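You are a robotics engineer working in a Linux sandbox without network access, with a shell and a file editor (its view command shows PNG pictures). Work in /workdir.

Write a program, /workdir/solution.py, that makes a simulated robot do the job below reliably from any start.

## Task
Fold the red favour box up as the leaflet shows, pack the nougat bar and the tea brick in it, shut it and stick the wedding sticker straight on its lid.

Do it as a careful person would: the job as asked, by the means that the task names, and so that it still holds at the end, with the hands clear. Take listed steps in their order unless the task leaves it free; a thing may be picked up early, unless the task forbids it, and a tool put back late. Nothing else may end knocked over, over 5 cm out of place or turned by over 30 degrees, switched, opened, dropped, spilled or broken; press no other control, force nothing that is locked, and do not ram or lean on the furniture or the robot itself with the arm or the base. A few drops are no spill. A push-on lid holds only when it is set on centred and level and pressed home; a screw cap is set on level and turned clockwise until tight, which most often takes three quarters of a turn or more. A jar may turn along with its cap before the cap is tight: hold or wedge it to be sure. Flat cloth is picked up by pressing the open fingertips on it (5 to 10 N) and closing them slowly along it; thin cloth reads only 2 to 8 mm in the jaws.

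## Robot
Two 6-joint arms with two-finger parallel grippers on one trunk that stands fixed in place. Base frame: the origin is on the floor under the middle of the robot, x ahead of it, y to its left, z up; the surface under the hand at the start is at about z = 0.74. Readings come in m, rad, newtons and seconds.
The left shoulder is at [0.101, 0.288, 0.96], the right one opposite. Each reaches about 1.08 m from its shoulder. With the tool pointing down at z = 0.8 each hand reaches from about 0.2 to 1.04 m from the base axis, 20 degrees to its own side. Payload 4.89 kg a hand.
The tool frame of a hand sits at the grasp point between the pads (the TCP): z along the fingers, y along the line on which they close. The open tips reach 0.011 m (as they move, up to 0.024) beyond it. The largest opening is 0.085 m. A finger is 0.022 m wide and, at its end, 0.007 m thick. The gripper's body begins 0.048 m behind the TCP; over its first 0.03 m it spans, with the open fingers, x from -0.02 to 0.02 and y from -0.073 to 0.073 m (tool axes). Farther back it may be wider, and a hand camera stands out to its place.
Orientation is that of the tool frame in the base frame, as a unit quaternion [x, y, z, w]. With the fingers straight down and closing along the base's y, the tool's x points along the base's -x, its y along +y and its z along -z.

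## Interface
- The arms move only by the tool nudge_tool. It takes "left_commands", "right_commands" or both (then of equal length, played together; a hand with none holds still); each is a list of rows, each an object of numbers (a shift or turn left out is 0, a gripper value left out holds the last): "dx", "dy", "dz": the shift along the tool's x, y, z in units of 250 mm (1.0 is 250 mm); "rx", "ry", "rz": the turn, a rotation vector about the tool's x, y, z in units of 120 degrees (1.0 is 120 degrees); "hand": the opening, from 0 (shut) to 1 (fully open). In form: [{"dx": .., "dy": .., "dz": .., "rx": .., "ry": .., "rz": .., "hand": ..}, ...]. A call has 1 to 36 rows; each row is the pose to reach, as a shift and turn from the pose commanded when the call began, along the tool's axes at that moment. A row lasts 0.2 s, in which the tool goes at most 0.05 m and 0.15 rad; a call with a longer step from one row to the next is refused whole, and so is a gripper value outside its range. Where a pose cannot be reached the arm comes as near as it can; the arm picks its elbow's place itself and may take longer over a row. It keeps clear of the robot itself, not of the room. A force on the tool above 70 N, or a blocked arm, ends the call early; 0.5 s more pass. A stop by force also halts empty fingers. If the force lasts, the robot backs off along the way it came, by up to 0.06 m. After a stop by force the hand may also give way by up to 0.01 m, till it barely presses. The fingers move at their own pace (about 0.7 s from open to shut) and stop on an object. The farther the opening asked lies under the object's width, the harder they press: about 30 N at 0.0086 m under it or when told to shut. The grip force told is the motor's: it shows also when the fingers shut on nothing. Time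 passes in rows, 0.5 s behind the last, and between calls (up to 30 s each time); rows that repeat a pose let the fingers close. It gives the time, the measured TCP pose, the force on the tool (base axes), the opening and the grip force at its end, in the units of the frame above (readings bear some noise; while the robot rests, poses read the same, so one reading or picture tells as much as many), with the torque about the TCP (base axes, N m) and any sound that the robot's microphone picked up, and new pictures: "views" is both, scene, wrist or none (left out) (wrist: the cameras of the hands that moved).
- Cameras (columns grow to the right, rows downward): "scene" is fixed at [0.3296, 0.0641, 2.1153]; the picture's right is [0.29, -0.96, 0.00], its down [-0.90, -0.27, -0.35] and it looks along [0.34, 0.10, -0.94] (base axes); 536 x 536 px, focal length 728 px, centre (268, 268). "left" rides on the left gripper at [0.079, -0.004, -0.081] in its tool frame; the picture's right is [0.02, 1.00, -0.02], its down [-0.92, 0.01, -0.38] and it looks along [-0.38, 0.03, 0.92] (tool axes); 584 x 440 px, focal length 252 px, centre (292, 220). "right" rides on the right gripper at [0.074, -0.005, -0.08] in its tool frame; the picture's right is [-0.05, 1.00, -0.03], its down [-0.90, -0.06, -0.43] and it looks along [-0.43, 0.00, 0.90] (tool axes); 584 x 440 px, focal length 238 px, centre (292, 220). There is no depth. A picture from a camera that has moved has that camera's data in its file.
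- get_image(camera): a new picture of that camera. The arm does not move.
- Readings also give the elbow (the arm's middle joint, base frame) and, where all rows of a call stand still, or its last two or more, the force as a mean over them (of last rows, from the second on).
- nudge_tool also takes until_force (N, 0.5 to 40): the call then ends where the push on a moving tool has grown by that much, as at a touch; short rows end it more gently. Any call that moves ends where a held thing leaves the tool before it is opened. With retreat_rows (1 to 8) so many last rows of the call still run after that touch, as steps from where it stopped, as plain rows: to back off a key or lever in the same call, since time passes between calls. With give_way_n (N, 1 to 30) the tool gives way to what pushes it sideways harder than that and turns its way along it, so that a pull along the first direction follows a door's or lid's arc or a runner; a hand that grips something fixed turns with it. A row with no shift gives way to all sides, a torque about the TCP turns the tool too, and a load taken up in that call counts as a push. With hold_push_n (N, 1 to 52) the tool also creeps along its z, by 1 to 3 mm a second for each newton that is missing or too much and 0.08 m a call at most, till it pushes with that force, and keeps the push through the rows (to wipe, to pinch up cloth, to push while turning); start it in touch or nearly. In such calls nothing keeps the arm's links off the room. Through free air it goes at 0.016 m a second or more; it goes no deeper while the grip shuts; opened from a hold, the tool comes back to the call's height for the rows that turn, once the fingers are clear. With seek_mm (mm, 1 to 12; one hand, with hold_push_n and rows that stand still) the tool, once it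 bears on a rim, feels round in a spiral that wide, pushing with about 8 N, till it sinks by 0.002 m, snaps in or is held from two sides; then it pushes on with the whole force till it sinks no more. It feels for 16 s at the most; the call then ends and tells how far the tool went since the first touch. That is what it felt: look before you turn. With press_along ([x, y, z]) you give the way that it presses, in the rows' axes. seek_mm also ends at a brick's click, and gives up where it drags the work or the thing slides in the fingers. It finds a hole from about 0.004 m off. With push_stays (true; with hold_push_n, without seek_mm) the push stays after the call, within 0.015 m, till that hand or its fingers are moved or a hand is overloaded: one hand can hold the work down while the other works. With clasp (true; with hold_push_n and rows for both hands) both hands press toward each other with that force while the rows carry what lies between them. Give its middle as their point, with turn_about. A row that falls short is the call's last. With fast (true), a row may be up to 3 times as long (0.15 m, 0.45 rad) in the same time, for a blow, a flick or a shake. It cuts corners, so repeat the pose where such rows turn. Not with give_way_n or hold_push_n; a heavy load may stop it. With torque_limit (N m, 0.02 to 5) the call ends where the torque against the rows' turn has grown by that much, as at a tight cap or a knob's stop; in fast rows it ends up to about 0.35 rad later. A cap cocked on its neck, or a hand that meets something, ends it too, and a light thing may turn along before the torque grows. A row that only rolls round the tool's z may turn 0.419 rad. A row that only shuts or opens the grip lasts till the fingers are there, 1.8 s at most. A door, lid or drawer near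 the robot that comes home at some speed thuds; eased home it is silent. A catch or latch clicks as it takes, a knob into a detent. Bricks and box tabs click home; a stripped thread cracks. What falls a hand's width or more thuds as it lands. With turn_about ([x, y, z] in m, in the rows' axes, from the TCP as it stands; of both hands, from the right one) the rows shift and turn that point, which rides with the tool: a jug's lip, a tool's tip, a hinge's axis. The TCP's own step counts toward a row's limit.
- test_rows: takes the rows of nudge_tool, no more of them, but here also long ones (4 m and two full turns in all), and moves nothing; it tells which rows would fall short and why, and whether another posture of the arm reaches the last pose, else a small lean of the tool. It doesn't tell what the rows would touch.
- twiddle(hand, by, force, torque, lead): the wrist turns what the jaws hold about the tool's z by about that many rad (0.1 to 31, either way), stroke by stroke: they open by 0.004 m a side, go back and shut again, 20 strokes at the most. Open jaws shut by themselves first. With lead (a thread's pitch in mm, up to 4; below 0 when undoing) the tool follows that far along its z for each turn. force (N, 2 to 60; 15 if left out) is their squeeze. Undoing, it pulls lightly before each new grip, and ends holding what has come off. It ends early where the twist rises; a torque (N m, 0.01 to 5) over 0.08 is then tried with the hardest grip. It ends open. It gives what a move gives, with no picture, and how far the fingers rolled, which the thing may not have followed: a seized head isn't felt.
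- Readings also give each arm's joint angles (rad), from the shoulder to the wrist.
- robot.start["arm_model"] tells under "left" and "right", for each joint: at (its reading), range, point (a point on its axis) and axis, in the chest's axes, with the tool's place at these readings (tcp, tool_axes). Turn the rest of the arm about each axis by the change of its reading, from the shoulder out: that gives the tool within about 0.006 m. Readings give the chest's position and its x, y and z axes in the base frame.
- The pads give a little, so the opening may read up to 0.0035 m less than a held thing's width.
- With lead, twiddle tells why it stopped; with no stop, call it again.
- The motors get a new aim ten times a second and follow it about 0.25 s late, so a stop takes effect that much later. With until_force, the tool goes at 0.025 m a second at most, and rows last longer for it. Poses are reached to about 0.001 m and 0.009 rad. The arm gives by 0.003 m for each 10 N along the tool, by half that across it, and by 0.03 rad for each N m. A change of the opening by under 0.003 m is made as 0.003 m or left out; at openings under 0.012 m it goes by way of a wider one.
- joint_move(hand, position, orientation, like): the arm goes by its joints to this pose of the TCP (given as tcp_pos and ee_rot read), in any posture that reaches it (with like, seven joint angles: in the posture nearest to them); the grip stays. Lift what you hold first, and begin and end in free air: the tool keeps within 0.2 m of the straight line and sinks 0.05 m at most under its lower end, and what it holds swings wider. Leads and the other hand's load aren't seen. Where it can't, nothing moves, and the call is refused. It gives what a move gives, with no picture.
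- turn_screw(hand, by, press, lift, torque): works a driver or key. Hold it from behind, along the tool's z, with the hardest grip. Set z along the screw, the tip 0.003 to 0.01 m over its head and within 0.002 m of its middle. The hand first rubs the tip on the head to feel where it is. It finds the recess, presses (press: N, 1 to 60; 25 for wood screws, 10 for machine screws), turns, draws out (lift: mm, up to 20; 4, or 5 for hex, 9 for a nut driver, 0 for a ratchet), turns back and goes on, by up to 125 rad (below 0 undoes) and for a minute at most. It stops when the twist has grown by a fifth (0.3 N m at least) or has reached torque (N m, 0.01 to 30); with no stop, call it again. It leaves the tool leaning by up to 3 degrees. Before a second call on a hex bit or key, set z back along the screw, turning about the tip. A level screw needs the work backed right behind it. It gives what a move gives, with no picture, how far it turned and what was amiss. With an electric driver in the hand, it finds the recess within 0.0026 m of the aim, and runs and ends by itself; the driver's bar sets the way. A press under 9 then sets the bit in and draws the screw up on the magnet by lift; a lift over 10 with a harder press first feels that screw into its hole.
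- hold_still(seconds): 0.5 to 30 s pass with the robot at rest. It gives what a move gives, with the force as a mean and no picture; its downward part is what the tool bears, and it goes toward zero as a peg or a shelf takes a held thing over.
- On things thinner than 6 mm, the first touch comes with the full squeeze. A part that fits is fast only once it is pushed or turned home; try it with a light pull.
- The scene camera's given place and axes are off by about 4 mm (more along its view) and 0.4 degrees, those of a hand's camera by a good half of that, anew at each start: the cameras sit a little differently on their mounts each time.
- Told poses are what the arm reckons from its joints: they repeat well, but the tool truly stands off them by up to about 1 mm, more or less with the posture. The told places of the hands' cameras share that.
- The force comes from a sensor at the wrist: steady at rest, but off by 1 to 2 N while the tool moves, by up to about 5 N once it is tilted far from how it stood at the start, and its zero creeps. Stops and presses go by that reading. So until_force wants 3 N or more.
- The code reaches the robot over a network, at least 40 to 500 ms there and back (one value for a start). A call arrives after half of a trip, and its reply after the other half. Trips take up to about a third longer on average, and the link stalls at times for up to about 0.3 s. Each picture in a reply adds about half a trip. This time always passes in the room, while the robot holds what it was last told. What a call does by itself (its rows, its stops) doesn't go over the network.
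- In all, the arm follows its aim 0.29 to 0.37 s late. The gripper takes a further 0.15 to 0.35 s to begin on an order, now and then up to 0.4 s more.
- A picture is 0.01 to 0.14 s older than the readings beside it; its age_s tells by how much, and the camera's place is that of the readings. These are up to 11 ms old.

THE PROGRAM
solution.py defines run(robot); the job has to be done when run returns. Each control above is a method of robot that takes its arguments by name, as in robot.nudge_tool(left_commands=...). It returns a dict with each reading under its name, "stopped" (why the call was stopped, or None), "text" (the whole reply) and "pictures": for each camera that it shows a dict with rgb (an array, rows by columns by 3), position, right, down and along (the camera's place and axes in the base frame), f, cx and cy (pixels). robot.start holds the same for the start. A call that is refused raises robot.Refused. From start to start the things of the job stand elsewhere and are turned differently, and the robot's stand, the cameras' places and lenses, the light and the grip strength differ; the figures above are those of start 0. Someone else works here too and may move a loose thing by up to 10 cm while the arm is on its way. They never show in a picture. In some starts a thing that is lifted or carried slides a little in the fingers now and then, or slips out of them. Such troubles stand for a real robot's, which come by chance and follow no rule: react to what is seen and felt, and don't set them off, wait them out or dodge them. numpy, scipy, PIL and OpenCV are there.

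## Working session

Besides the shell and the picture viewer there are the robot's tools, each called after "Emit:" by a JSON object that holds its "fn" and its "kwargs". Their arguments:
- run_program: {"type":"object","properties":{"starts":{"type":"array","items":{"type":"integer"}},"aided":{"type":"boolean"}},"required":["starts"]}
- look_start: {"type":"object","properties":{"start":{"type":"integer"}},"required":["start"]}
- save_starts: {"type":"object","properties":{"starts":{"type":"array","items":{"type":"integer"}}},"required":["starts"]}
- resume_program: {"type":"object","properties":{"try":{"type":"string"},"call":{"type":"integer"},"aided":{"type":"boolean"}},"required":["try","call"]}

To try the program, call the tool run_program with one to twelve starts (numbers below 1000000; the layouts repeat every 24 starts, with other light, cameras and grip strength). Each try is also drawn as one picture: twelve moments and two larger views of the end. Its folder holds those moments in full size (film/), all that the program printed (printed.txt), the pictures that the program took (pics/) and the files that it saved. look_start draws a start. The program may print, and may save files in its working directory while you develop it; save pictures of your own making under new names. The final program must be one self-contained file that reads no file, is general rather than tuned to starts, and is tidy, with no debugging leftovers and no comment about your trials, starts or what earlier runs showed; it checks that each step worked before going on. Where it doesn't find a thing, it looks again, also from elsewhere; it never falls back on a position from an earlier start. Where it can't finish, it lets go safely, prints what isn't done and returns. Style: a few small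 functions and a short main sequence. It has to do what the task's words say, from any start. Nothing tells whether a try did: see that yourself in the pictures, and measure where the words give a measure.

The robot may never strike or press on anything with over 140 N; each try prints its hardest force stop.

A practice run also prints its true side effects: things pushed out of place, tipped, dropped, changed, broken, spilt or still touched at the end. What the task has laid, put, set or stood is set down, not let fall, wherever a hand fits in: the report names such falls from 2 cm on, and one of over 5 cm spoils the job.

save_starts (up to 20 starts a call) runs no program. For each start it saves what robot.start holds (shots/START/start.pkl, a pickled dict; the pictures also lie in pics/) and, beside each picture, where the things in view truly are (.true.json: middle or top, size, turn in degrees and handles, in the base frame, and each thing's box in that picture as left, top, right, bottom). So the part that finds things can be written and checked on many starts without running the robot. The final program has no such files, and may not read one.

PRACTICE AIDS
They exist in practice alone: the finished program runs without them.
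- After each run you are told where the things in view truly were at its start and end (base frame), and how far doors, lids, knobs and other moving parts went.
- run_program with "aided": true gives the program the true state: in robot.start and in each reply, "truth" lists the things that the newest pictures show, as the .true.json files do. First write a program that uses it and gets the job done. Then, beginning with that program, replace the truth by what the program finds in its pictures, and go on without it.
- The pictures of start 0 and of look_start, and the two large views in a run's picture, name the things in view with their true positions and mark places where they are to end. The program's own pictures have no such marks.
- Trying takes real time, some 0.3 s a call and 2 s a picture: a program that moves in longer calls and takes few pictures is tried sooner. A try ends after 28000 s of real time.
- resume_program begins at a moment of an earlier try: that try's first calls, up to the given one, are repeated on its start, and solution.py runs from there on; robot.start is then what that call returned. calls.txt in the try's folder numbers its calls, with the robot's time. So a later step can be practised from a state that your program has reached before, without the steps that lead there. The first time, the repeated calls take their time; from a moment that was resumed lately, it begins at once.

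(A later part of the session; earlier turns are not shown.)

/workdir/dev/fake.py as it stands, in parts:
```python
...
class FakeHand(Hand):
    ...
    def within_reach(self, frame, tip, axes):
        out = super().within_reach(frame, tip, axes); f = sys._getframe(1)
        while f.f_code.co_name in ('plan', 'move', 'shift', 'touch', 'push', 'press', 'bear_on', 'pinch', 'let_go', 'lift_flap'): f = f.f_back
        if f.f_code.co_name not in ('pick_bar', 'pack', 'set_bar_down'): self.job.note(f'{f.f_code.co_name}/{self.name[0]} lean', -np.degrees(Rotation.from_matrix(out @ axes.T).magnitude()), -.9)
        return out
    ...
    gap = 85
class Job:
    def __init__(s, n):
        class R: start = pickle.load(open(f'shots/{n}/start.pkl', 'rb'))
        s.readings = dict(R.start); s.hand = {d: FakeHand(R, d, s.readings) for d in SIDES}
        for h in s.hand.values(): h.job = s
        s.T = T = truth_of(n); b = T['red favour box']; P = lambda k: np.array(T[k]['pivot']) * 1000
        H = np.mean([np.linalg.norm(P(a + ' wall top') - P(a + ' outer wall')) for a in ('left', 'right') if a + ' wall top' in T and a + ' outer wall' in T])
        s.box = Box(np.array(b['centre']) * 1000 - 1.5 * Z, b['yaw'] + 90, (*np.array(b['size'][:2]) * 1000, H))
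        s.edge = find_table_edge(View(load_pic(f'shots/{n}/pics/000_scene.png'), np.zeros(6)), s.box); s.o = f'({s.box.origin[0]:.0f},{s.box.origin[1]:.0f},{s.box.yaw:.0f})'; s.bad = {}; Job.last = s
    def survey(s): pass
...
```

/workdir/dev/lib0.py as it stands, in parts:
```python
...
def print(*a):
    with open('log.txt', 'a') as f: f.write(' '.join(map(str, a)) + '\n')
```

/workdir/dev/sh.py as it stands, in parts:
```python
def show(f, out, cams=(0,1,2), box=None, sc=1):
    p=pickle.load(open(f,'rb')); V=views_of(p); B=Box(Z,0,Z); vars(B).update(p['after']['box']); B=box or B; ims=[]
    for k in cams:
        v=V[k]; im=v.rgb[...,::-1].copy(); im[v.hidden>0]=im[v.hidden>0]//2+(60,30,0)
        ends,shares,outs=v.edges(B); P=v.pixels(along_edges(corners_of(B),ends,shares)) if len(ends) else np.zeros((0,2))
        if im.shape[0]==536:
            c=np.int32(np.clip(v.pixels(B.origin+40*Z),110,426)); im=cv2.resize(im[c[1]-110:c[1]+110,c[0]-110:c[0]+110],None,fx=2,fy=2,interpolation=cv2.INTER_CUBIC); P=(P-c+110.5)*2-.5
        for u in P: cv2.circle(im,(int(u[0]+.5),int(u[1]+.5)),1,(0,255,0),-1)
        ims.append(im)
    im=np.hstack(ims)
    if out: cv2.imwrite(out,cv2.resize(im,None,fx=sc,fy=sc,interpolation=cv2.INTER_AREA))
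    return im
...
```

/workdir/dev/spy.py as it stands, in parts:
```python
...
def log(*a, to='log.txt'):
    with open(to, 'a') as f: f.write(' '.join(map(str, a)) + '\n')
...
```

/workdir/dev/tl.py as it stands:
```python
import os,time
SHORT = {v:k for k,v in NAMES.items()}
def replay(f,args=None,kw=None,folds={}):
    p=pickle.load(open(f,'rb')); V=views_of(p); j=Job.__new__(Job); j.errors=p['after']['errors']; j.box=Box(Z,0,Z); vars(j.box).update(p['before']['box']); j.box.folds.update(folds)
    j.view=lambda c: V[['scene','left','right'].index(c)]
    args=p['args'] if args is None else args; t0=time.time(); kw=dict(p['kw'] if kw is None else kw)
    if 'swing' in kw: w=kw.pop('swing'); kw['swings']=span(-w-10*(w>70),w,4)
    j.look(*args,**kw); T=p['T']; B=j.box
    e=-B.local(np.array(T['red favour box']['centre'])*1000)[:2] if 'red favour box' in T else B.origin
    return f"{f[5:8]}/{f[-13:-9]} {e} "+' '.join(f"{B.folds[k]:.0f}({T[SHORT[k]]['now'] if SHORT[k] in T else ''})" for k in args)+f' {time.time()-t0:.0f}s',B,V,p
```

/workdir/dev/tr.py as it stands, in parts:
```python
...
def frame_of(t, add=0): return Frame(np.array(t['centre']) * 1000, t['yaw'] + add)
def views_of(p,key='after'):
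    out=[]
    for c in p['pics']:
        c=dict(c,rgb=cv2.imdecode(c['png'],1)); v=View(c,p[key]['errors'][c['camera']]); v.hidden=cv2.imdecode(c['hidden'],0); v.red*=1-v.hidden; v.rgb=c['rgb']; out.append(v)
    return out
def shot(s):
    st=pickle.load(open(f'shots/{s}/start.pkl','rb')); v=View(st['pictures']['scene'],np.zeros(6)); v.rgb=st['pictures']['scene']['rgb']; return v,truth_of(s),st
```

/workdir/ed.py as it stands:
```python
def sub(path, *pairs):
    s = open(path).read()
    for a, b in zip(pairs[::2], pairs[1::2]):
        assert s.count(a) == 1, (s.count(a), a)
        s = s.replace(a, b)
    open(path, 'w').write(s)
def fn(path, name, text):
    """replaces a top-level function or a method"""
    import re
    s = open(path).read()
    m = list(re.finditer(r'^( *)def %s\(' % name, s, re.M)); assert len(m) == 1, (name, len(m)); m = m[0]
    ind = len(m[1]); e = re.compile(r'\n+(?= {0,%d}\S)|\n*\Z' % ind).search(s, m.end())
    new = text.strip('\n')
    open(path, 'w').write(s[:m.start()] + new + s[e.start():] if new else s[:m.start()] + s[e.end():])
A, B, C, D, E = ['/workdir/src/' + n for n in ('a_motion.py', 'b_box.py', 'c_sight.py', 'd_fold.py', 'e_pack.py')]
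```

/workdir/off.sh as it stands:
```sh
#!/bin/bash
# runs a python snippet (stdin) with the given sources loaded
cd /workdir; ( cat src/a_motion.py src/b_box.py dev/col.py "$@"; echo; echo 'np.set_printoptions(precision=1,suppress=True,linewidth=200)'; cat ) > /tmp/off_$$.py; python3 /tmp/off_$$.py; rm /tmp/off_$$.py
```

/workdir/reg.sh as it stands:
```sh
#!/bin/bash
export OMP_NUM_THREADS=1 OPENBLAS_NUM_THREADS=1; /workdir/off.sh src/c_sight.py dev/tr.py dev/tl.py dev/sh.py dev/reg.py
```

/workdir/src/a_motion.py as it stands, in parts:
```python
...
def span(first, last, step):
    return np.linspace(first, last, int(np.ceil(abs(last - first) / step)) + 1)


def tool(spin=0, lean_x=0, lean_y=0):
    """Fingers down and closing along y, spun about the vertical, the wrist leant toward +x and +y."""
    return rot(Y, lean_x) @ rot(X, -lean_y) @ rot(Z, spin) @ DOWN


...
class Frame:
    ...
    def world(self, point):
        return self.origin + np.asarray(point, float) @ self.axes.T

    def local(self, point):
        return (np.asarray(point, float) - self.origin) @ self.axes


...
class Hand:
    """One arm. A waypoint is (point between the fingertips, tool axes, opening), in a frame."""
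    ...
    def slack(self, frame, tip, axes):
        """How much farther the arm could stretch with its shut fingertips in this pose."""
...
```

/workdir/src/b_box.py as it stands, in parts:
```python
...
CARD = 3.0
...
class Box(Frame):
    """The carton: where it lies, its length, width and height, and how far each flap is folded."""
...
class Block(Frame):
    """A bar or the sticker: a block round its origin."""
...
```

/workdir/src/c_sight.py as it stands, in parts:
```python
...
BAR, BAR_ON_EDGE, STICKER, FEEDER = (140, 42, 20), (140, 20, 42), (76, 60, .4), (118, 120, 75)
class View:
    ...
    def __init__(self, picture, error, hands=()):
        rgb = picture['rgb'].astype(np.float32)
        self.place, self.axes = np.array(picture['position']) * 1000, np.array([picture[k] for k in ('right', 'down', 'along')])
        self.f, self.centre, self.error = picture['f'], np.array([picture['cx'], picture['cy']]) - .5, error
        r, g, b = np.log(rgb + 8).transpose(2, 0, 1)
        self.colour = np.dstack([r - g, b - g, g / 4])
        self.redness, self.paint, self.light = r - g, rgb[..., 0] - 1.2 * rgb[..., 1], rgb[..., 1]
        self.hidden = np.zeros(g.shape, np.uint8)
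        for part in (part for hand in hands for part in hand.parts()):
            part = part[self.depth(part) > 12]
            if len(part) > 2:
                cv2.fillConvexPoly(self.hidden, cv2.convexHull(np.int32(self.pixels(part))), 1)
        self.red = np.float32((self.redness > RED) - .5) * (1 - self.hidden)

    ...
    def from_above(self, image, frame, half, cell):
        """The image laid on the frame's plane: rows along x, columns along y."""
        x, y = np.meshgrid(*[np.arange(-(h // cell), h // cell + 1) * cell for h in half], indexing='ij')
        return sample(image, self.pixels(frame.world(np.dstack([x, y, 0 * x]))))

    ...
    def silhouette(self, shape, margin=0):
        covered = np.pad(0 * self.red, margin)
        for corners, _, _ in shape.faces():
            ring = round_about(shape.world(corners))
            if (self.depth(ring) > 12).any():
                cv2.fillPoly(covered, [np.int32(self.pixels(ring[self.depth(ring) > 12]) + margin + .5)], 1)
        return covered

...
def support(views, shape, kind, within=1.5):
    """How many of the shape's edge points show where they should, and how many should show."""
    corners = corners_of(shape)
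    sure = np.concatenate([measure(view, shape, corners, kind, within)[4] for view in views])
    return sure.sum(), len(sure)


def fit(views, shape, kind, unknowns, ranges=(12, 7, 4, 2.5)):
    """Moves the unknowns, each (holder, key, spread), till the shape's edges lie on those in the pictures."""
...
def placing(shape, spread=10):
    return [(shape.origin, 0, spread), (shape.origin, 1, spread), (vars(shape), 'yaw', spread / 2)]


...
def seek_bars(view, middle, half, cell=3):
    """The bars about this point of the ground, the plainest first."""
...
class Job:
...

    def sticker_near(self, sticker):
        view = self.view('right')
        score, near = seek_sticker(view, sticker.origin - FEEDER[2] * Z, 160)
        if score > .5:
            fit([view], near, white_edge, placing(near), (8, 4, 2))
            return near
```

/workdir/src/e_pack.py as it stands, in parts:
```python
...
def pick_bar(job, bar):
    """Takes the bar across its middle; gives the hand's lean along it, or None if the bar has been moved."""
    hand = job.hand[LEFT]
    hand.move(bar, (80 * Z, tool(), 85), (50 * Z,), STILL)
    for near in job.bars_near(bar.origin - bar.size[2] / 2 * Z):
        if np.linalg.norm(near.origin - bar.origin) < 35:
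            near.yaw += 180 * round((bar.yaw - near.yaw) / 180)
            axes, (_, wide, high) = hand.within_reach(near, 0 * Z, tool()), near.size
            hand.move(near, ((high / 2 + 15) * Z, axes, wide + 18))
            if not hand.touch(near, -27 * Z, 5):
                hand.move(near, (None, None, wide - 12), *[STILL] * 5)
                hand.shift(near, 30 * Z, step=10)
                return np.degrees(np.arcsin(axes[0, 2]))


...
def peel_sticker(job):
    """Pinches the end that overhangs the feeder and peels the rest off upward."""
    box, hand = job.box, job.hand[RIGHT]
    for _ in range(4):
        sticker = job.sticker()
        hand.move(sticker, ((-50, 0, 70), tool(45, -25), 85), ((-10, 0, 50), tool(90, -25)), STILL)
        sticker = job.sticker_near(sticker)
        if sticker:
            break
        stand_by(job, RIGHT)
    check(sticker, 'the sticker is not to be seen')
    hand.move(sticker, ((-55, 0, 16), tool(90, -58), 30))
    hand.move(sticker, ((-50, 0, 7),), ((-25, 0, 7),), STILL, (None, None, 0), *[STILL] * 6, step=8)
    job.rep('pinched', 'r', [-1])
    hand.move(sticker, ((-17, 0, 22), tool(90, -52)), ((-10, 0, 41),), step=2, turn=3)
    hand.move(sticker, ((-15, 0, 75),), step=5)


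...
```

View /workdir/v/a.png

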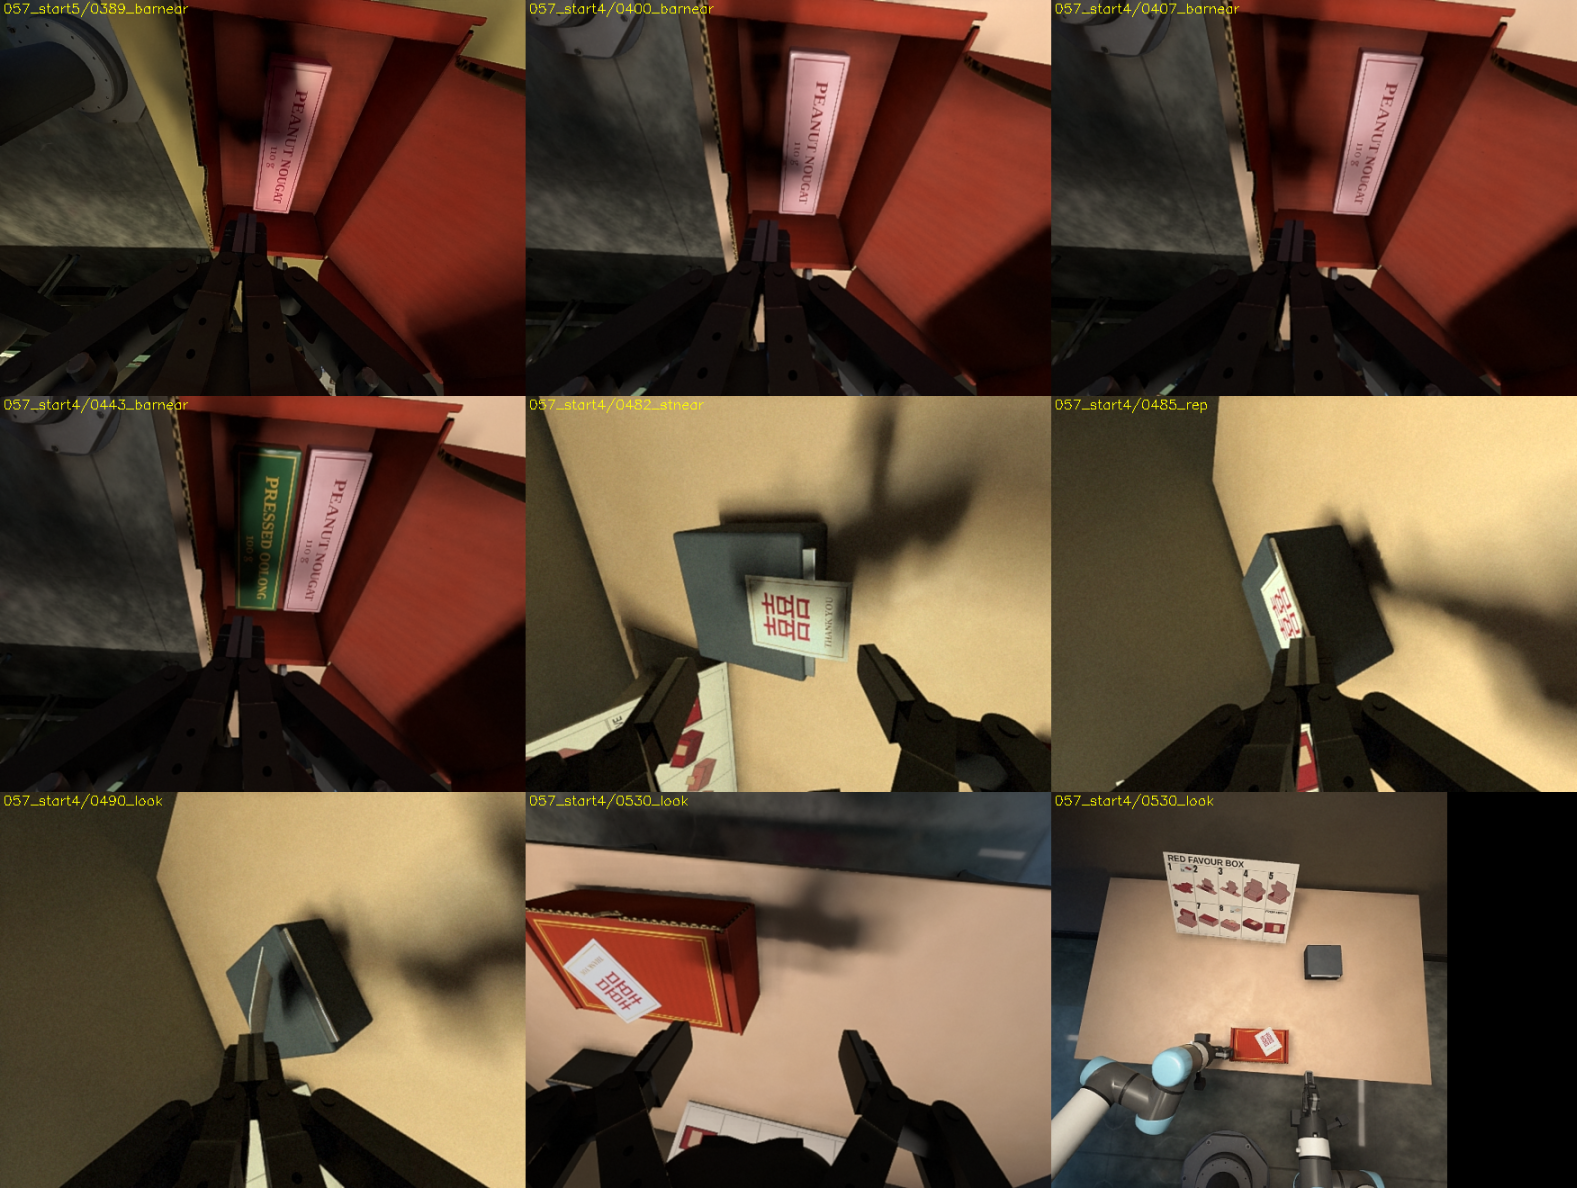

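```bash
cd /workdir && ./reg.sh <<'E'
for s in range(40):
    v,T,st=shot(s)
    class R: start=st
    h=Hand(R,1,dict(st)); o=[]
    for k in ('nougat bar','tea brick'):
        t=T[k]; F=Frame(np.array(t['centre'])*1000,(t['yaw']+150)%180-150)
        A=h.within_reach(F,0*Z,tool())
        o.append('(%4.0f,%4.0f,%4.0f) s%4.0f al%3.0f ac%3.0f %s'%(*F.origin[:2],F.yaw,h.slack(F,0*Z,tool()),np.degrees(np.arcsin(A[0,2])),np.degrees(np.arcsin(A[1,2])),np.int32(np.array(t['size'])*1000)))
    print(s,*o)
E
```

```text
0 ( 851, 540, -97) s 126 al  0 ac  0 [140  42  20] ( 608, 490,  -7) s 378 al  0 ac  0 [140  42  20]
1 (1026,  49,  23) s-110 al 20 ac-20 [140  42  20] ( 793, 138,  22) s 141 al  0 ac  0 [140  42  20]
2 ( 924, 125,-104) s  13 al  0 ac  0 [140  42  20] (1065, 115, -87) s-126 al 11 ac 32 [140  42  20]
3 ( 678, 488,  11) s 306 al  0 ac  0 [140  42  20] ( 832, 472, -70) s 152 al  0 ac  0 [140  42  20]
4 ( 883, 161,-127) s  63 al  0 ac  0 [140  42  20] ( 821, 261,  17) s 149 al  0 ac  0 [140  42  20]
5 ( 792, 589,  21) s 174 al  0 ac  0 [140  42  20] ( 565, 597,-114) s 394 al  0 ac  0 [140  42  20]
6 (1002, 126, -27) s -63 al 16 ac  3 [140  42  20] ( 995,  10, -23) s -97 al 25 ac -0 [140  42  20]
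7 ( 741, 250,  -3) s 225 al  0 ac  0 [140  42  20] ( 901, 233, -81) s  64 al  0 ac  0 [140  42  20]
8 ( 739, 453,  14) s 248 al  0 ac  0 [140  42  20] ( 821, 351, -33) s 162 al  0 ac  0 [140  42  20]
9 (1004,  70, -83) s -83 al  9 ac 19 [140  42  20] ( 753, 251, -93) s 213 al  0 ac  0 [140  42  20]
10 ( 960, 246, -59) s   8 al  0 ac  0 [140  42  20] ( 797, 332,-149) s 184 al  0 ac  0 [140  42  20]
11 ( 863, 383, -85) s 122 al  0 ac  0 [140  42  20] ( 978, 182,  18) s -24 al  6 ac -4 [140  42  20]
12 ( 936, 443, -94) s  49 al  0 ac  0 [140  42  20] ( 710, 421,-148) s 278 al  0 ac  0 [140  42  20]
13 ( 833, 411, -91) s 154 al  0 ac  0 [140  42  20] ( 762, 571,-119) s 209 al  0 ac  0 [140  42  20]
14 ( 958, 214,  28) s   3 al  1 ac -1 [140  42  20] ( 800, 322, -13) s 180 al  0 ac  0 [140  42  20]
15 ( 833, 360, -82) s 152 al  0 ac  0 [140  42  20] ( 702, 414,  18) s 287 al  0 ac  0 [140  42  20]
16 ( 696, 559,-104) s 277 al  0 ac  0 [140  42  20] ( 838, 501,  -8) s 144 al  0 ac  0 [140  42  20]
17 ( 772, 152,  23) s 166 al  0 ac  0 [140  42  20] ( 963,  83, -24) s -39 al 10 ac  1 [140  42  20]
18 ( 900, 279, -34) s  74 al  0 ac  0 [140  42  20] (1047, 233, -56) s -80 al 14 ac 14 [140  42  20]
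19 ( 732, 422,  15) s 255 al  0 ac  0 [140  42  20] ( 908, 407,-100) s  77 al  0 ac  0 [140  42  20]
20 ( 812, 403,   3) s 174 al  0 ac  0 [140  42  20] ( 976, 354, -82) s   7 al  0 ac  0 [140  42  20]
21 (1057, 206, -86) s -95 al  7 ac 23 [140  42  20] ( 823, 322,-130) s 157 al  0 ac  0 [140  42  20]
22 ( 962, 176, -95) s -10 al  1 ac  4 [140  42  20] (1040, 282, -85) s -66 al  4 ac 16 [140  42  20]
23 (1031, 159,  15) s -82 al 18 ac-10 [140  42  20] ( 883, 317, -93) s  96 al  0 ac  0 [140  42  20]
24 ( 851, 540, -97) s 126 al  0 ac  0 [140  42  20] ( 608, 490,  -7) s 378 al  0 ac  0 [140  42  20]
25 (1026,  49,  23) s-110 al 20 ac-20 [140  42  20] ( 793, 138,  22) s 141 al  0 ac  0 [140  42  20]
26 ( 924, 124,-104) s  12 al  0 ac  0 [140  42  20] (1065, 115, -87) s-126 al 11 ac 33 [140  42  20]
27 ( 678, 488,  11) s 306 al  0 ac  0 [140  42  20] ( 832, 472, -70) s 152 al  0 ac  0 [140  42  20]
28 ( 883, 161,-127) s  63 al  0 ac  0 [140  42  20] ( 821, 261,  17) s 149 al  0 ac  0 [140  42  20]
29 ( 792, 589,  21) s 174 al  0 ac  0 [140  42  20] ( 565, 597,-114) s 394 al  0 ac  0 [140  42  20]
30 (1002, 126, -27) s -63 al 16 ac  3 [140  42  20] ( 995,  10, -23) s -97 al 25 ac -0 [140  42  20]
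31 ( 741, 250,  -3) s 225 al  0 ac  0 [140  42  20] ( 901, 233, -81) s  63 al  0 ac  0 [140  42  20]
32 ( 739, 453,  14) s 247 al  0 ac  0 [140  42  20] ( 821, 351, -33) s 162 al  0 ac  0 [140  42  20]
33 (1004,  70, -83) s -83 al  9 ac 19 [140  42  20] ( 753, 251, -93) s 213 al  0 ac  0 [140  42  20]
34 ( 960, 246, -59) s   8 al  0 ac  0 [140  42  20] ( 797, 332,-149) s 184 al  0 ac  0 [140  42  20]
35 ( 863, 383, -85) s 122 al  0 ac  0 [140  42  20] ( 978, 182,  18) s -24 al  6 ac -4 [140  42  20]
36 ( 936, 443, -94) s  48 al  0 ac  0 [140  42  20] ( 710, 421,-148) s 277 al  0 ac  0 [140  42  20]
37 ( 833, 411, -91) s 154 al  0 ac  0 [140  42  20] ( 762, 571,-119) s 210 al  0 ac  0 [140  42  20]
38 ( 958, 214,  28) s   3 al  1 ac -1 [140  42  20] ( 800, 322, -13) s 179 al  0 ac  0 [140  42  20]
39 ( 833, 360, -82) s 151 al  0 ac  0 [140  42  20] ( 702, 414,  18) s 287 al  0 ac  0 [140  42  20]
```

```bash
cd /workdir && grep -H "survey" runs/*/log.txt | sed 's/log.txt://' | tail -42; ls runs/*/*stnear.pkl runs/*/*barnear.pkl | wc -l;  ls runs/*/*stnear.pkl runs/*/*barnear.pkl | tr '\n' ' '
```

```text
runs/044_start8/survey err [-0.3 -0.7 -0.9] 0.0 LWH [180.8 108.4  66.9] [ 1.8  0.4 -0.3]
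runs/051_start1/survey err [0.3 0.3 0.1] -0.1 LWH [199.7 114.1  64.1] [ 1.7  0.1 -0.3]
runs/051_start4/survey err [ 0.2 -0.4  0.1] 0.2 LWH [190.8 107.5  66.2] [ 2.8  0.5 -0.5]
runs/051_start5/survey err [-0.4 -0.4 -0. ] -0.1 LWH [194.  117.4  59. ] [ 2.   0.4 -0.8]
runs/057_start1/survey err [0.4 0.3 0.1] -0.1 LWH [199.7 114.1  64.1] [ 1.7  0.1 -0.3]
runs/057_start4/survey err [ 0.1 -0.3  0.1] 0.2 LWH [190.7 107.5  66.2] [ 2.7  0.5 -0.5]
runs/057_start5/survey err [-0.6 -0.4 -0.9] -0.0 LWH [194.  117.4  59. ] [ 2.   0.4 -0.8]
46
runs/048_start8/0368_barnear.pkl runs/049_start8/0369_barnear.pkl runs/049_start8/0384_barnear.pkl runs/049_start8/0391_barnear.pkl runs/049_start8/0398_barnear.pkl runs/049_start8/0403_barnear.pkl runs/049_start8/0418_barnear.pkl runs/050_start8/0461_stnear.pkl runs/057_start1/0360_barnear.pkl runs/057_start1/0367_barnear.pkl runs/057_start1/0376_barnear.pkl runs/057_start1/0383_barnear.pkl runs/057_start1/0392_barnear.pkl runs/057_start1/0399_barnear.pkl runs/057_start1/0408_barnear.pkl runs/057_start1/0415_barnear.pkl runs/057_start1/0424_barnear.pkl runs/057_start1/0431_barnear.pkl runs/057_start1/0440_barnear.pkl runs/057_start1/0447_barnear.pkl runs/057_start1/0456_barnear.pkl runs/057_start1/0463_barnear.pkl runs/057_start1/0472_barnear.pkl runs/057_start1/0479_barnear.pkl runs/057_start1/0488_barnear.pkl runs/057_start1/0495_barnear.pkl runs/057_start1/0504_barnear.pkl runs/057_start1/0511_barnear.pkl runs/057_start1/0520_barnear.pkl runs/057_start1/0527_barnear.pkl runs/057_start1/0536_barnear.pkl runs/057_start1/0543_barnear.pkl runs/057_start1/0552_barnear.pkl runs/057_start1/0559_barnear.pkl runs/057_start1/0568_barnear.pkl runs/057_start1/0575_barnear.pkl runs/057_start4/0385_barnear.pkl runs/057_start4/0400_barnear.pkl runs/057_start4/0407_barnear.pkl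 runs/057_start4/0412_barnear.pkl runs/057_start4/0423_barnear.pkl runs/057_start4/0428_barnear.pkl runs/057_start4/0443_barnear.pkl runs/057_start4/0482_stnear.pkl runs/057_start5/0374_barnear.pkl runs/057_start5/0389_barnear.pkl 
```

```bash
cd /workdir && cp -r src /tmp/src_057 && python3 - <<'E'
from ed import *
sub(C, '''class Job:
    """The robot's hands''', '''def seek_patch(view, evidence, about, size, half, turn):
    """Where a flat thing of this size covers the most evidence, near a frame: (mean evidence, thing)."""
    pattern = np.ones((size[0] // 4 * 2 + 1, size[1] // 4 * 2 + 1), np.float32)

    def match(yaw):
        frame = Frame(about.origin, yaw)
        sums = cv2.matchTemplate(view.from_above(np.float32(evidence), frame, half, 2), pattern, cv2.TM_CCORR)
        _, most, _, (column, row) = cv2.minMaxLoc(sums)
        x, y = 2 * np.array([row, column]) + 1 - sums.shape
        return most / pattern.size, Block(frame.world([x, y, 0]), yaw, (*size[:2], STICKER[2]))

    return max(map(match, about.yaw + span(-turn, turn, 2)), key=lambda entry: entry[0])


class Job:
    """The robot's hands''')
fn(C, 'bars_near', '''
    def bar_near(self, bar):
        """The bar as the left hand sees it from close by; None if it is no longer there."""
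        view = self.view('left')
        for near in seek_bars(view, bar.origin - bar.size[2] / 2 * Z, 180):
            if np.linalg.norm(near.origin - bar.origin) < 35:
                fit([view], near, any_edge, placing(near), (6, 4, 2.5))
                near.yaw += 180 * round((bar.yaw - near.yaw) / 180)
                return near

    def packed_bars(self):
        """The tops of the bars that the left hand sees in the box, the hindmost first."""
        view, box, bars = self.view('left'), self.box, []
        opening = Block(box.world(box.H * Z), box.yaw, (box.W - 8, box.L - 20, 1))
        weight = view.silhouette(opening) * (1 - view.hidden) * np.clip(view.rgb.max(2) / 20 - .5, 0, 1)
        redness = np.log((view.rgb[..., 0] + 1) / (view.rgb[..., 1] + 1))
        card = np.percentile(redness[weight >= weight.max()], 80)
        pink, green = (.08 < redness) & (redness < .6 * card), redness < .08
        for hue in (pink, green):
            middle = Frame(box.world((CARD + BAR[2]) * Z), box.yaw - 90)
            score, bar = seek_patch(view, weight * (1.5 * hue - .5), middle, BAR, (box.L / 2 + 6, box.W / 2 + 6), 30)
            if score > .1:
                bars.append(bar)
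        return sorted(bars, key=lambda bar: -box.local(bar.origin)[0])
''')
fn(C, 'sticker_near', '''
    def sticker_near(self, sticker):
        """The sticker as the right hand sees it from close by; None if it is no longer there."""
        view, near = self.view('right'), Block(sticker.origin, sticker.yaw, STICKER)
        fit([view], near, white_edge, placing(near, 6), (10, 7, 4, 2))
        if support([view], near, white_edge)[0] > 12 and abs(near.yaw - sticker.yaw) < 10:
            return near

    def stuck_sticker(self, spot):
        """The sticker as the left hand sees it on the lid; None if it is not there."""
        view, box = self.view('left'), self.box
        lid = view.silhouette(Block(box.world(box.H * Z), box.yaw, (box.W, box.L, 1))) * (1 - view.hidden)
        score, sticker = seek_patch(view, lid * np.sign(.4 - view.redness), spot, STICKER, (70, 110), 40)
        if score > .1:
            fit([view], sticker, white_edge, placing(sticker, 6), (4, 2))
            return sticker
''')
sub(C, "        rgb = picture['rgb'].astype(np.float32)\n", "        self.rgb = rgb = picture['rgb'].astype(np.float32)\n")
E
sed -i 's/; v.rgb=c\[.rgb.\]//; s/; v.rgb=st\[.pictures.\]\[.scene.\]\[.rgb.\]//' dev/tl.py; sed -i 's/im=v.rgb\[...,::-1\].copy()/im=np.uint8(v.rgb[...,::-1]).copy()/' dev/sh.py
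cat >> dev/sh.py <<'E'
def job_of(f):
    f=glob.glob('runs/'+f+'*.pkl')[0] if not f.startswith('runs') else f
    p=pickle.load(open(f,'rb')); V=views_of(p); j=Job.__new__(Job); j.errors=p['after']['errors']; j.box=Box(Z,0,Z); vars(j.box).update(p['after']['box'])
    j.view=lambda c: [v for v,q in zip(V,p['pics']) if q['camera']==c][-1]
    return j,p
E
./reg.sh <<'E'
for f in ['057_start5/0389','057_start4/0400','057_start4/0407','057_start4/0423','057_start4/0443','049_start8/0384','049_start8/0391','049_start8/0398','049_start8/0418']:
    j,p=job_of(f); B=j.box
    sp=seek_patch
    def seek_patch(*a,sp=sp):
        r=sp(*a); print('%.2f'%r[0],end=' '); return r
    r=j.packed_bars(); seek_patch=sp
    print(f,[(B.local(b.origin)[:2],round(b.yaw-B.yaw+90)) for b in r],[(B.local(frame_of(p['T'][k]).origin)[:2],round((p['T'][k]['yaw']-B.yaw)%180-90)) for k in ('nougat bar','tea brick') if k in p['T']])
for f in ['057_start4/0482','050_start8/0461']:
    j,p=job_of(f); a=p['args'][0]; s=Block(a['origin'],a['yaw'],STICKER); F=frame_of(p['T']['wedding sticker'],90)
    n=j.sticker_near(s); print(F.local(s.origin),s.yaw-F.yaw,n and (F.local(n.origin),n.yaw-F.yaw,support([j.view('right')],n,white_edge)))
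j,p=job_of('057_start4/0530');B=j.box; n=j.stuck_sticker(Frame(B.world([0,-20,B.H+1]),B.yaw));F=frame_of(p['T']['wedding sticker'],90);print(F.local(n.origin),n.yaw-F.yaw)
E
```

```text
0.99 -0.28 057_start5/0389 [(array([26., 12.]), 0)] [(array([-0.2,  0.7]), 0), (array([-82.5, 381.6]), -29)]
0.99 -0.26 057_start4/0400 [(array([3.7, 8.1]), 2)] [(array([-0.6,  0.9]), 1), (array([126.6, 367.8]), -74)]
0.90 -0.30 057_start4/0407 [(array([30.,  2.]), 0)] [(array([28.4,  1.2]), 1), (array([126.6, 367.8]), -74)]
0.91 -0.29 057_start4/0423 [(array([30.,  2.]), 0)] [(array([28.4,  2.2]), 1), (array([ 35.5, 287.1]), 47)]
0.90 0.59 057_start4/0443 [(array([27.8,  5. ]), 2), (array([-16.,  -0.]), 0)] [(array([29.4,  2.1]), 1), (array([-15.7,   0.3]), 0)]
1.00 -0.29 049_start8/0384 [(array([8.5, 2.8]), -8)] [(array([0.9, 1.6]), 0), (array([168.3, 344. ]), 50)]
1.00 -0.31 049_start8/0391 [(array([25.8,  3.8]), 4)] [(array([27.3,  3.5]), 4), (array([168.3, 344. ]), 50)]
1.00 -0.32 049_start8/0398 [(array([27.8,  3.9]), 4)] [(array([28.3,  3.3]), 3), (array([168.3, 344. ]), 50)]
0.99 0.70 049_start8/0418 [(array([29.9,  3. ]), 2), (array([-16.,   2.]), 0)] [(array([30.3,  3.1]), 2), (array([-15.1,   2.6]), 0)]
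[1.6 2.1 0.6] 1.0 (array([1.7, 0.3, 0.6]), np.float64(0.6024240905261324), (np.float32(49.322838), 78))
[-1.4 -1.8  0.6] 2.0 (array([0. , 0.4, 0.6]), np.float64(0.29867001924080716), (np.float32(51.538628), 79))
[ 0.3 -0.9 -1.2] -0.051748461433831494/tmp/off_8197.py:796: RuntimeWarning: divide by zero encountered in divide
  redness = np.log((view.rgb[..., 0] + 1) / (view.rgb[..., 1] + 1))
/tmp/off_8197.py:796: RuntimeWarning: divide by zero encountered in log
  redness = np.log((view.rgb[..., 0] + 1) / (view.rgb[..., 1] + 1))
```

```bash
cd /workdir && grep -n "v.rgb" dev/*.py | cut -c1-220; sed -i "s/ v.rgb=c\['rgb'\];//; s/ v.rgb=st\['pictures'\]\['scene'\]\['rgb'\];//" dev/tl.py dev/tr.py; ./reg.sh <<'E'
ims=[]
for f in ['057_start5/0389','057_start4/0400','057_start4/0443','049_start8/0384']:
    j,p=job_of(f); B=j.box; v=j.view('left'); F=Frame(B.world(23*Z),B.yaw-90)
    row=[np.uint8(v.from_above(v.rgb[...,::-1].copy(),F,(100,60),1))]
    for r in (np.log((v.rgb[...,0]+1)/(v.rgb[...,1]+1)),np.log((v.rgb[...,0]+1)/(v.rgb[...,2]+1)),v.redness):
        a=v.from_above(r,F,(100,60),1); row.append(cv2.applyColorMap(np.uint8(np.clip(a/1.6,0,1)*255),cv2.COLORMAP_JET))
        print(f,np.round(a[95:105].mean(0)[::6],2).astype(float).round(2).tolist())
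    ims.append(np.hstack(row))
cv2.imwrite('v/a.png',cv2.resize(np.vstack([np.hstack(ims[:2]),np.hstack(ims[2:])]),None,fx=1.3,fy=1.3))
E
```

```text
dev/sh.py:4:        v=V[k]; im=np.uint8(v.rgb[...,::-1]).copy(); im[v.hidden>0]=im[v.hidden>0]//2+(60,30,0)
dev/tr.py:18:        c=dict(c,rgb=cv2.imdecode(c['png'],1)); v=View(c,p[key]['errors'][c['camera']]); v.hidden=cv2.imdecode(c['hidden'],0); v.red*=1-v.hidden; v.rgb=c['rgb']; out.append(v)
dev/tr.py:21:    st=pickle.load(open(f'shots/{s}/start.pkl','rb')); v=View(st['pictures']['scene'],np.zeros(6)); v.rgb=st['pictures']['scene']['rgb']; return v,truth_of(s),st
057_start5/0389 [3.16, 2.78, 1.03, 1.08, 1.05, 1.07, 1.07, 0.49, 0.48, 0.49, 0.58, 0.77, 0.47, 0.51, 1.05, 1.05, 1.01, 1.01, 1.65, 2.28, 2.13]
057_start5/0389 [3.49, 3.26, 1.46, 1.53, 1.49, 1.52, 1.52, 0.46, 0.49, 0.49, 0.57, 0.71, 0.5, 0.57, 1.46, 1.46, 1.4, 1.41, 2.14, 3.1, 3.13]
057_start5/0389 [1.64, 1.38, 0.9, 0.92, 0.9, 0.91, 0.9, 0.46, 0.46, 0.47, 0.54, 0.7, 0.45, 0.48, 0.94, 0.95, 0.92, 0.92, 1.11, 1.52, 1.52]
057_start4/0400 [2.26, 2.37, 1.76, 1.94, 1.7, 1.63, 1.52, 0.41, 0.37, 0.38, 0.36, 0.48, 0.31, 0.43, 0.9, 0.87, 0.86, 0.77, 1.87, 1.66, 1.46]
057_start4/0400 [3.74, 3.35, 2.09, 2.05, 1.79, 1.85, 2.05, 0.4, 0.33, 0.35, 0.35, 0.47, 0.3, 0.47, 1.24, 1.19, 1.17, 1.04, 3.13, 2.67, 2.17]
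057_start4/0400 [1.54, 1.35, 0.68, 0.7, 0.51, 0.55, 0.57, 0.36, 0.34, 0.35, 0.34, 0.44, 0.29, 0.41, 0.82, 0.81, 0.8, 0.72, 1.31, 1.28, 1.18]
057_start4/0443 [2.15, 1.98, 1.01, 0.72, -0.26, -0.44, 0.22, -0.69, -0.08, -0.69, -0.11, 0.85, 0.27, 0.31, 0.34, 0.35, 0.49, 0.28, 0.32, 1.5, 1.38]
057_start4/0443 [3.1, 2.78, 1.3, 0.72, 0.58, 0.33, 1.47, 0.04, 0.7, -0.17, 0.69, 1.25, 0.28, 0.3, 0.34, 0.34, 0.47, 0.27, 0.32, 2.09, 2.02]
057_start4/0443 [1.28, 1.0, 0.33, 0.16, -0.12, -0.24, 0.16, -0.47, -0.06, -0.56, -0.09, 0.73, 0.26, 0.3, 0.32, 0.33, 0.45, 0.27, 0.3, 1.14, 1.12]
049_start8/0384 [2.35, 2.29, 0.86, 0.98, 0.94, 0.97, 0.96, 0.38, 0.37, 0.4, 0.38, 0.48, 0.33, 0.39, 0.87, 0.87, 0.87, 0.76, 2.29, 1.96, 1.7]
049_start8/0384 [2.76, 2.36, 1.07, 1.22, 1.18, 1.22, 1.19, 0.53, 0.55, 0.59, 0.56, 0.68, 0.49, 0.58, 1.07, 1.07, 1.06, 0.94, 2.38, 2.14, 1.89]
049_start8/0384 [1.47, 1.37, 0.73, 0.82, 0.79, 0.81, 0.78, 0.35, 0.35, 0.38, 0.36, 0.45, 0.32, 0.37, 0.8, 0.81, 0.8, 0.7, 1.38, 1.39, 1.3]
```

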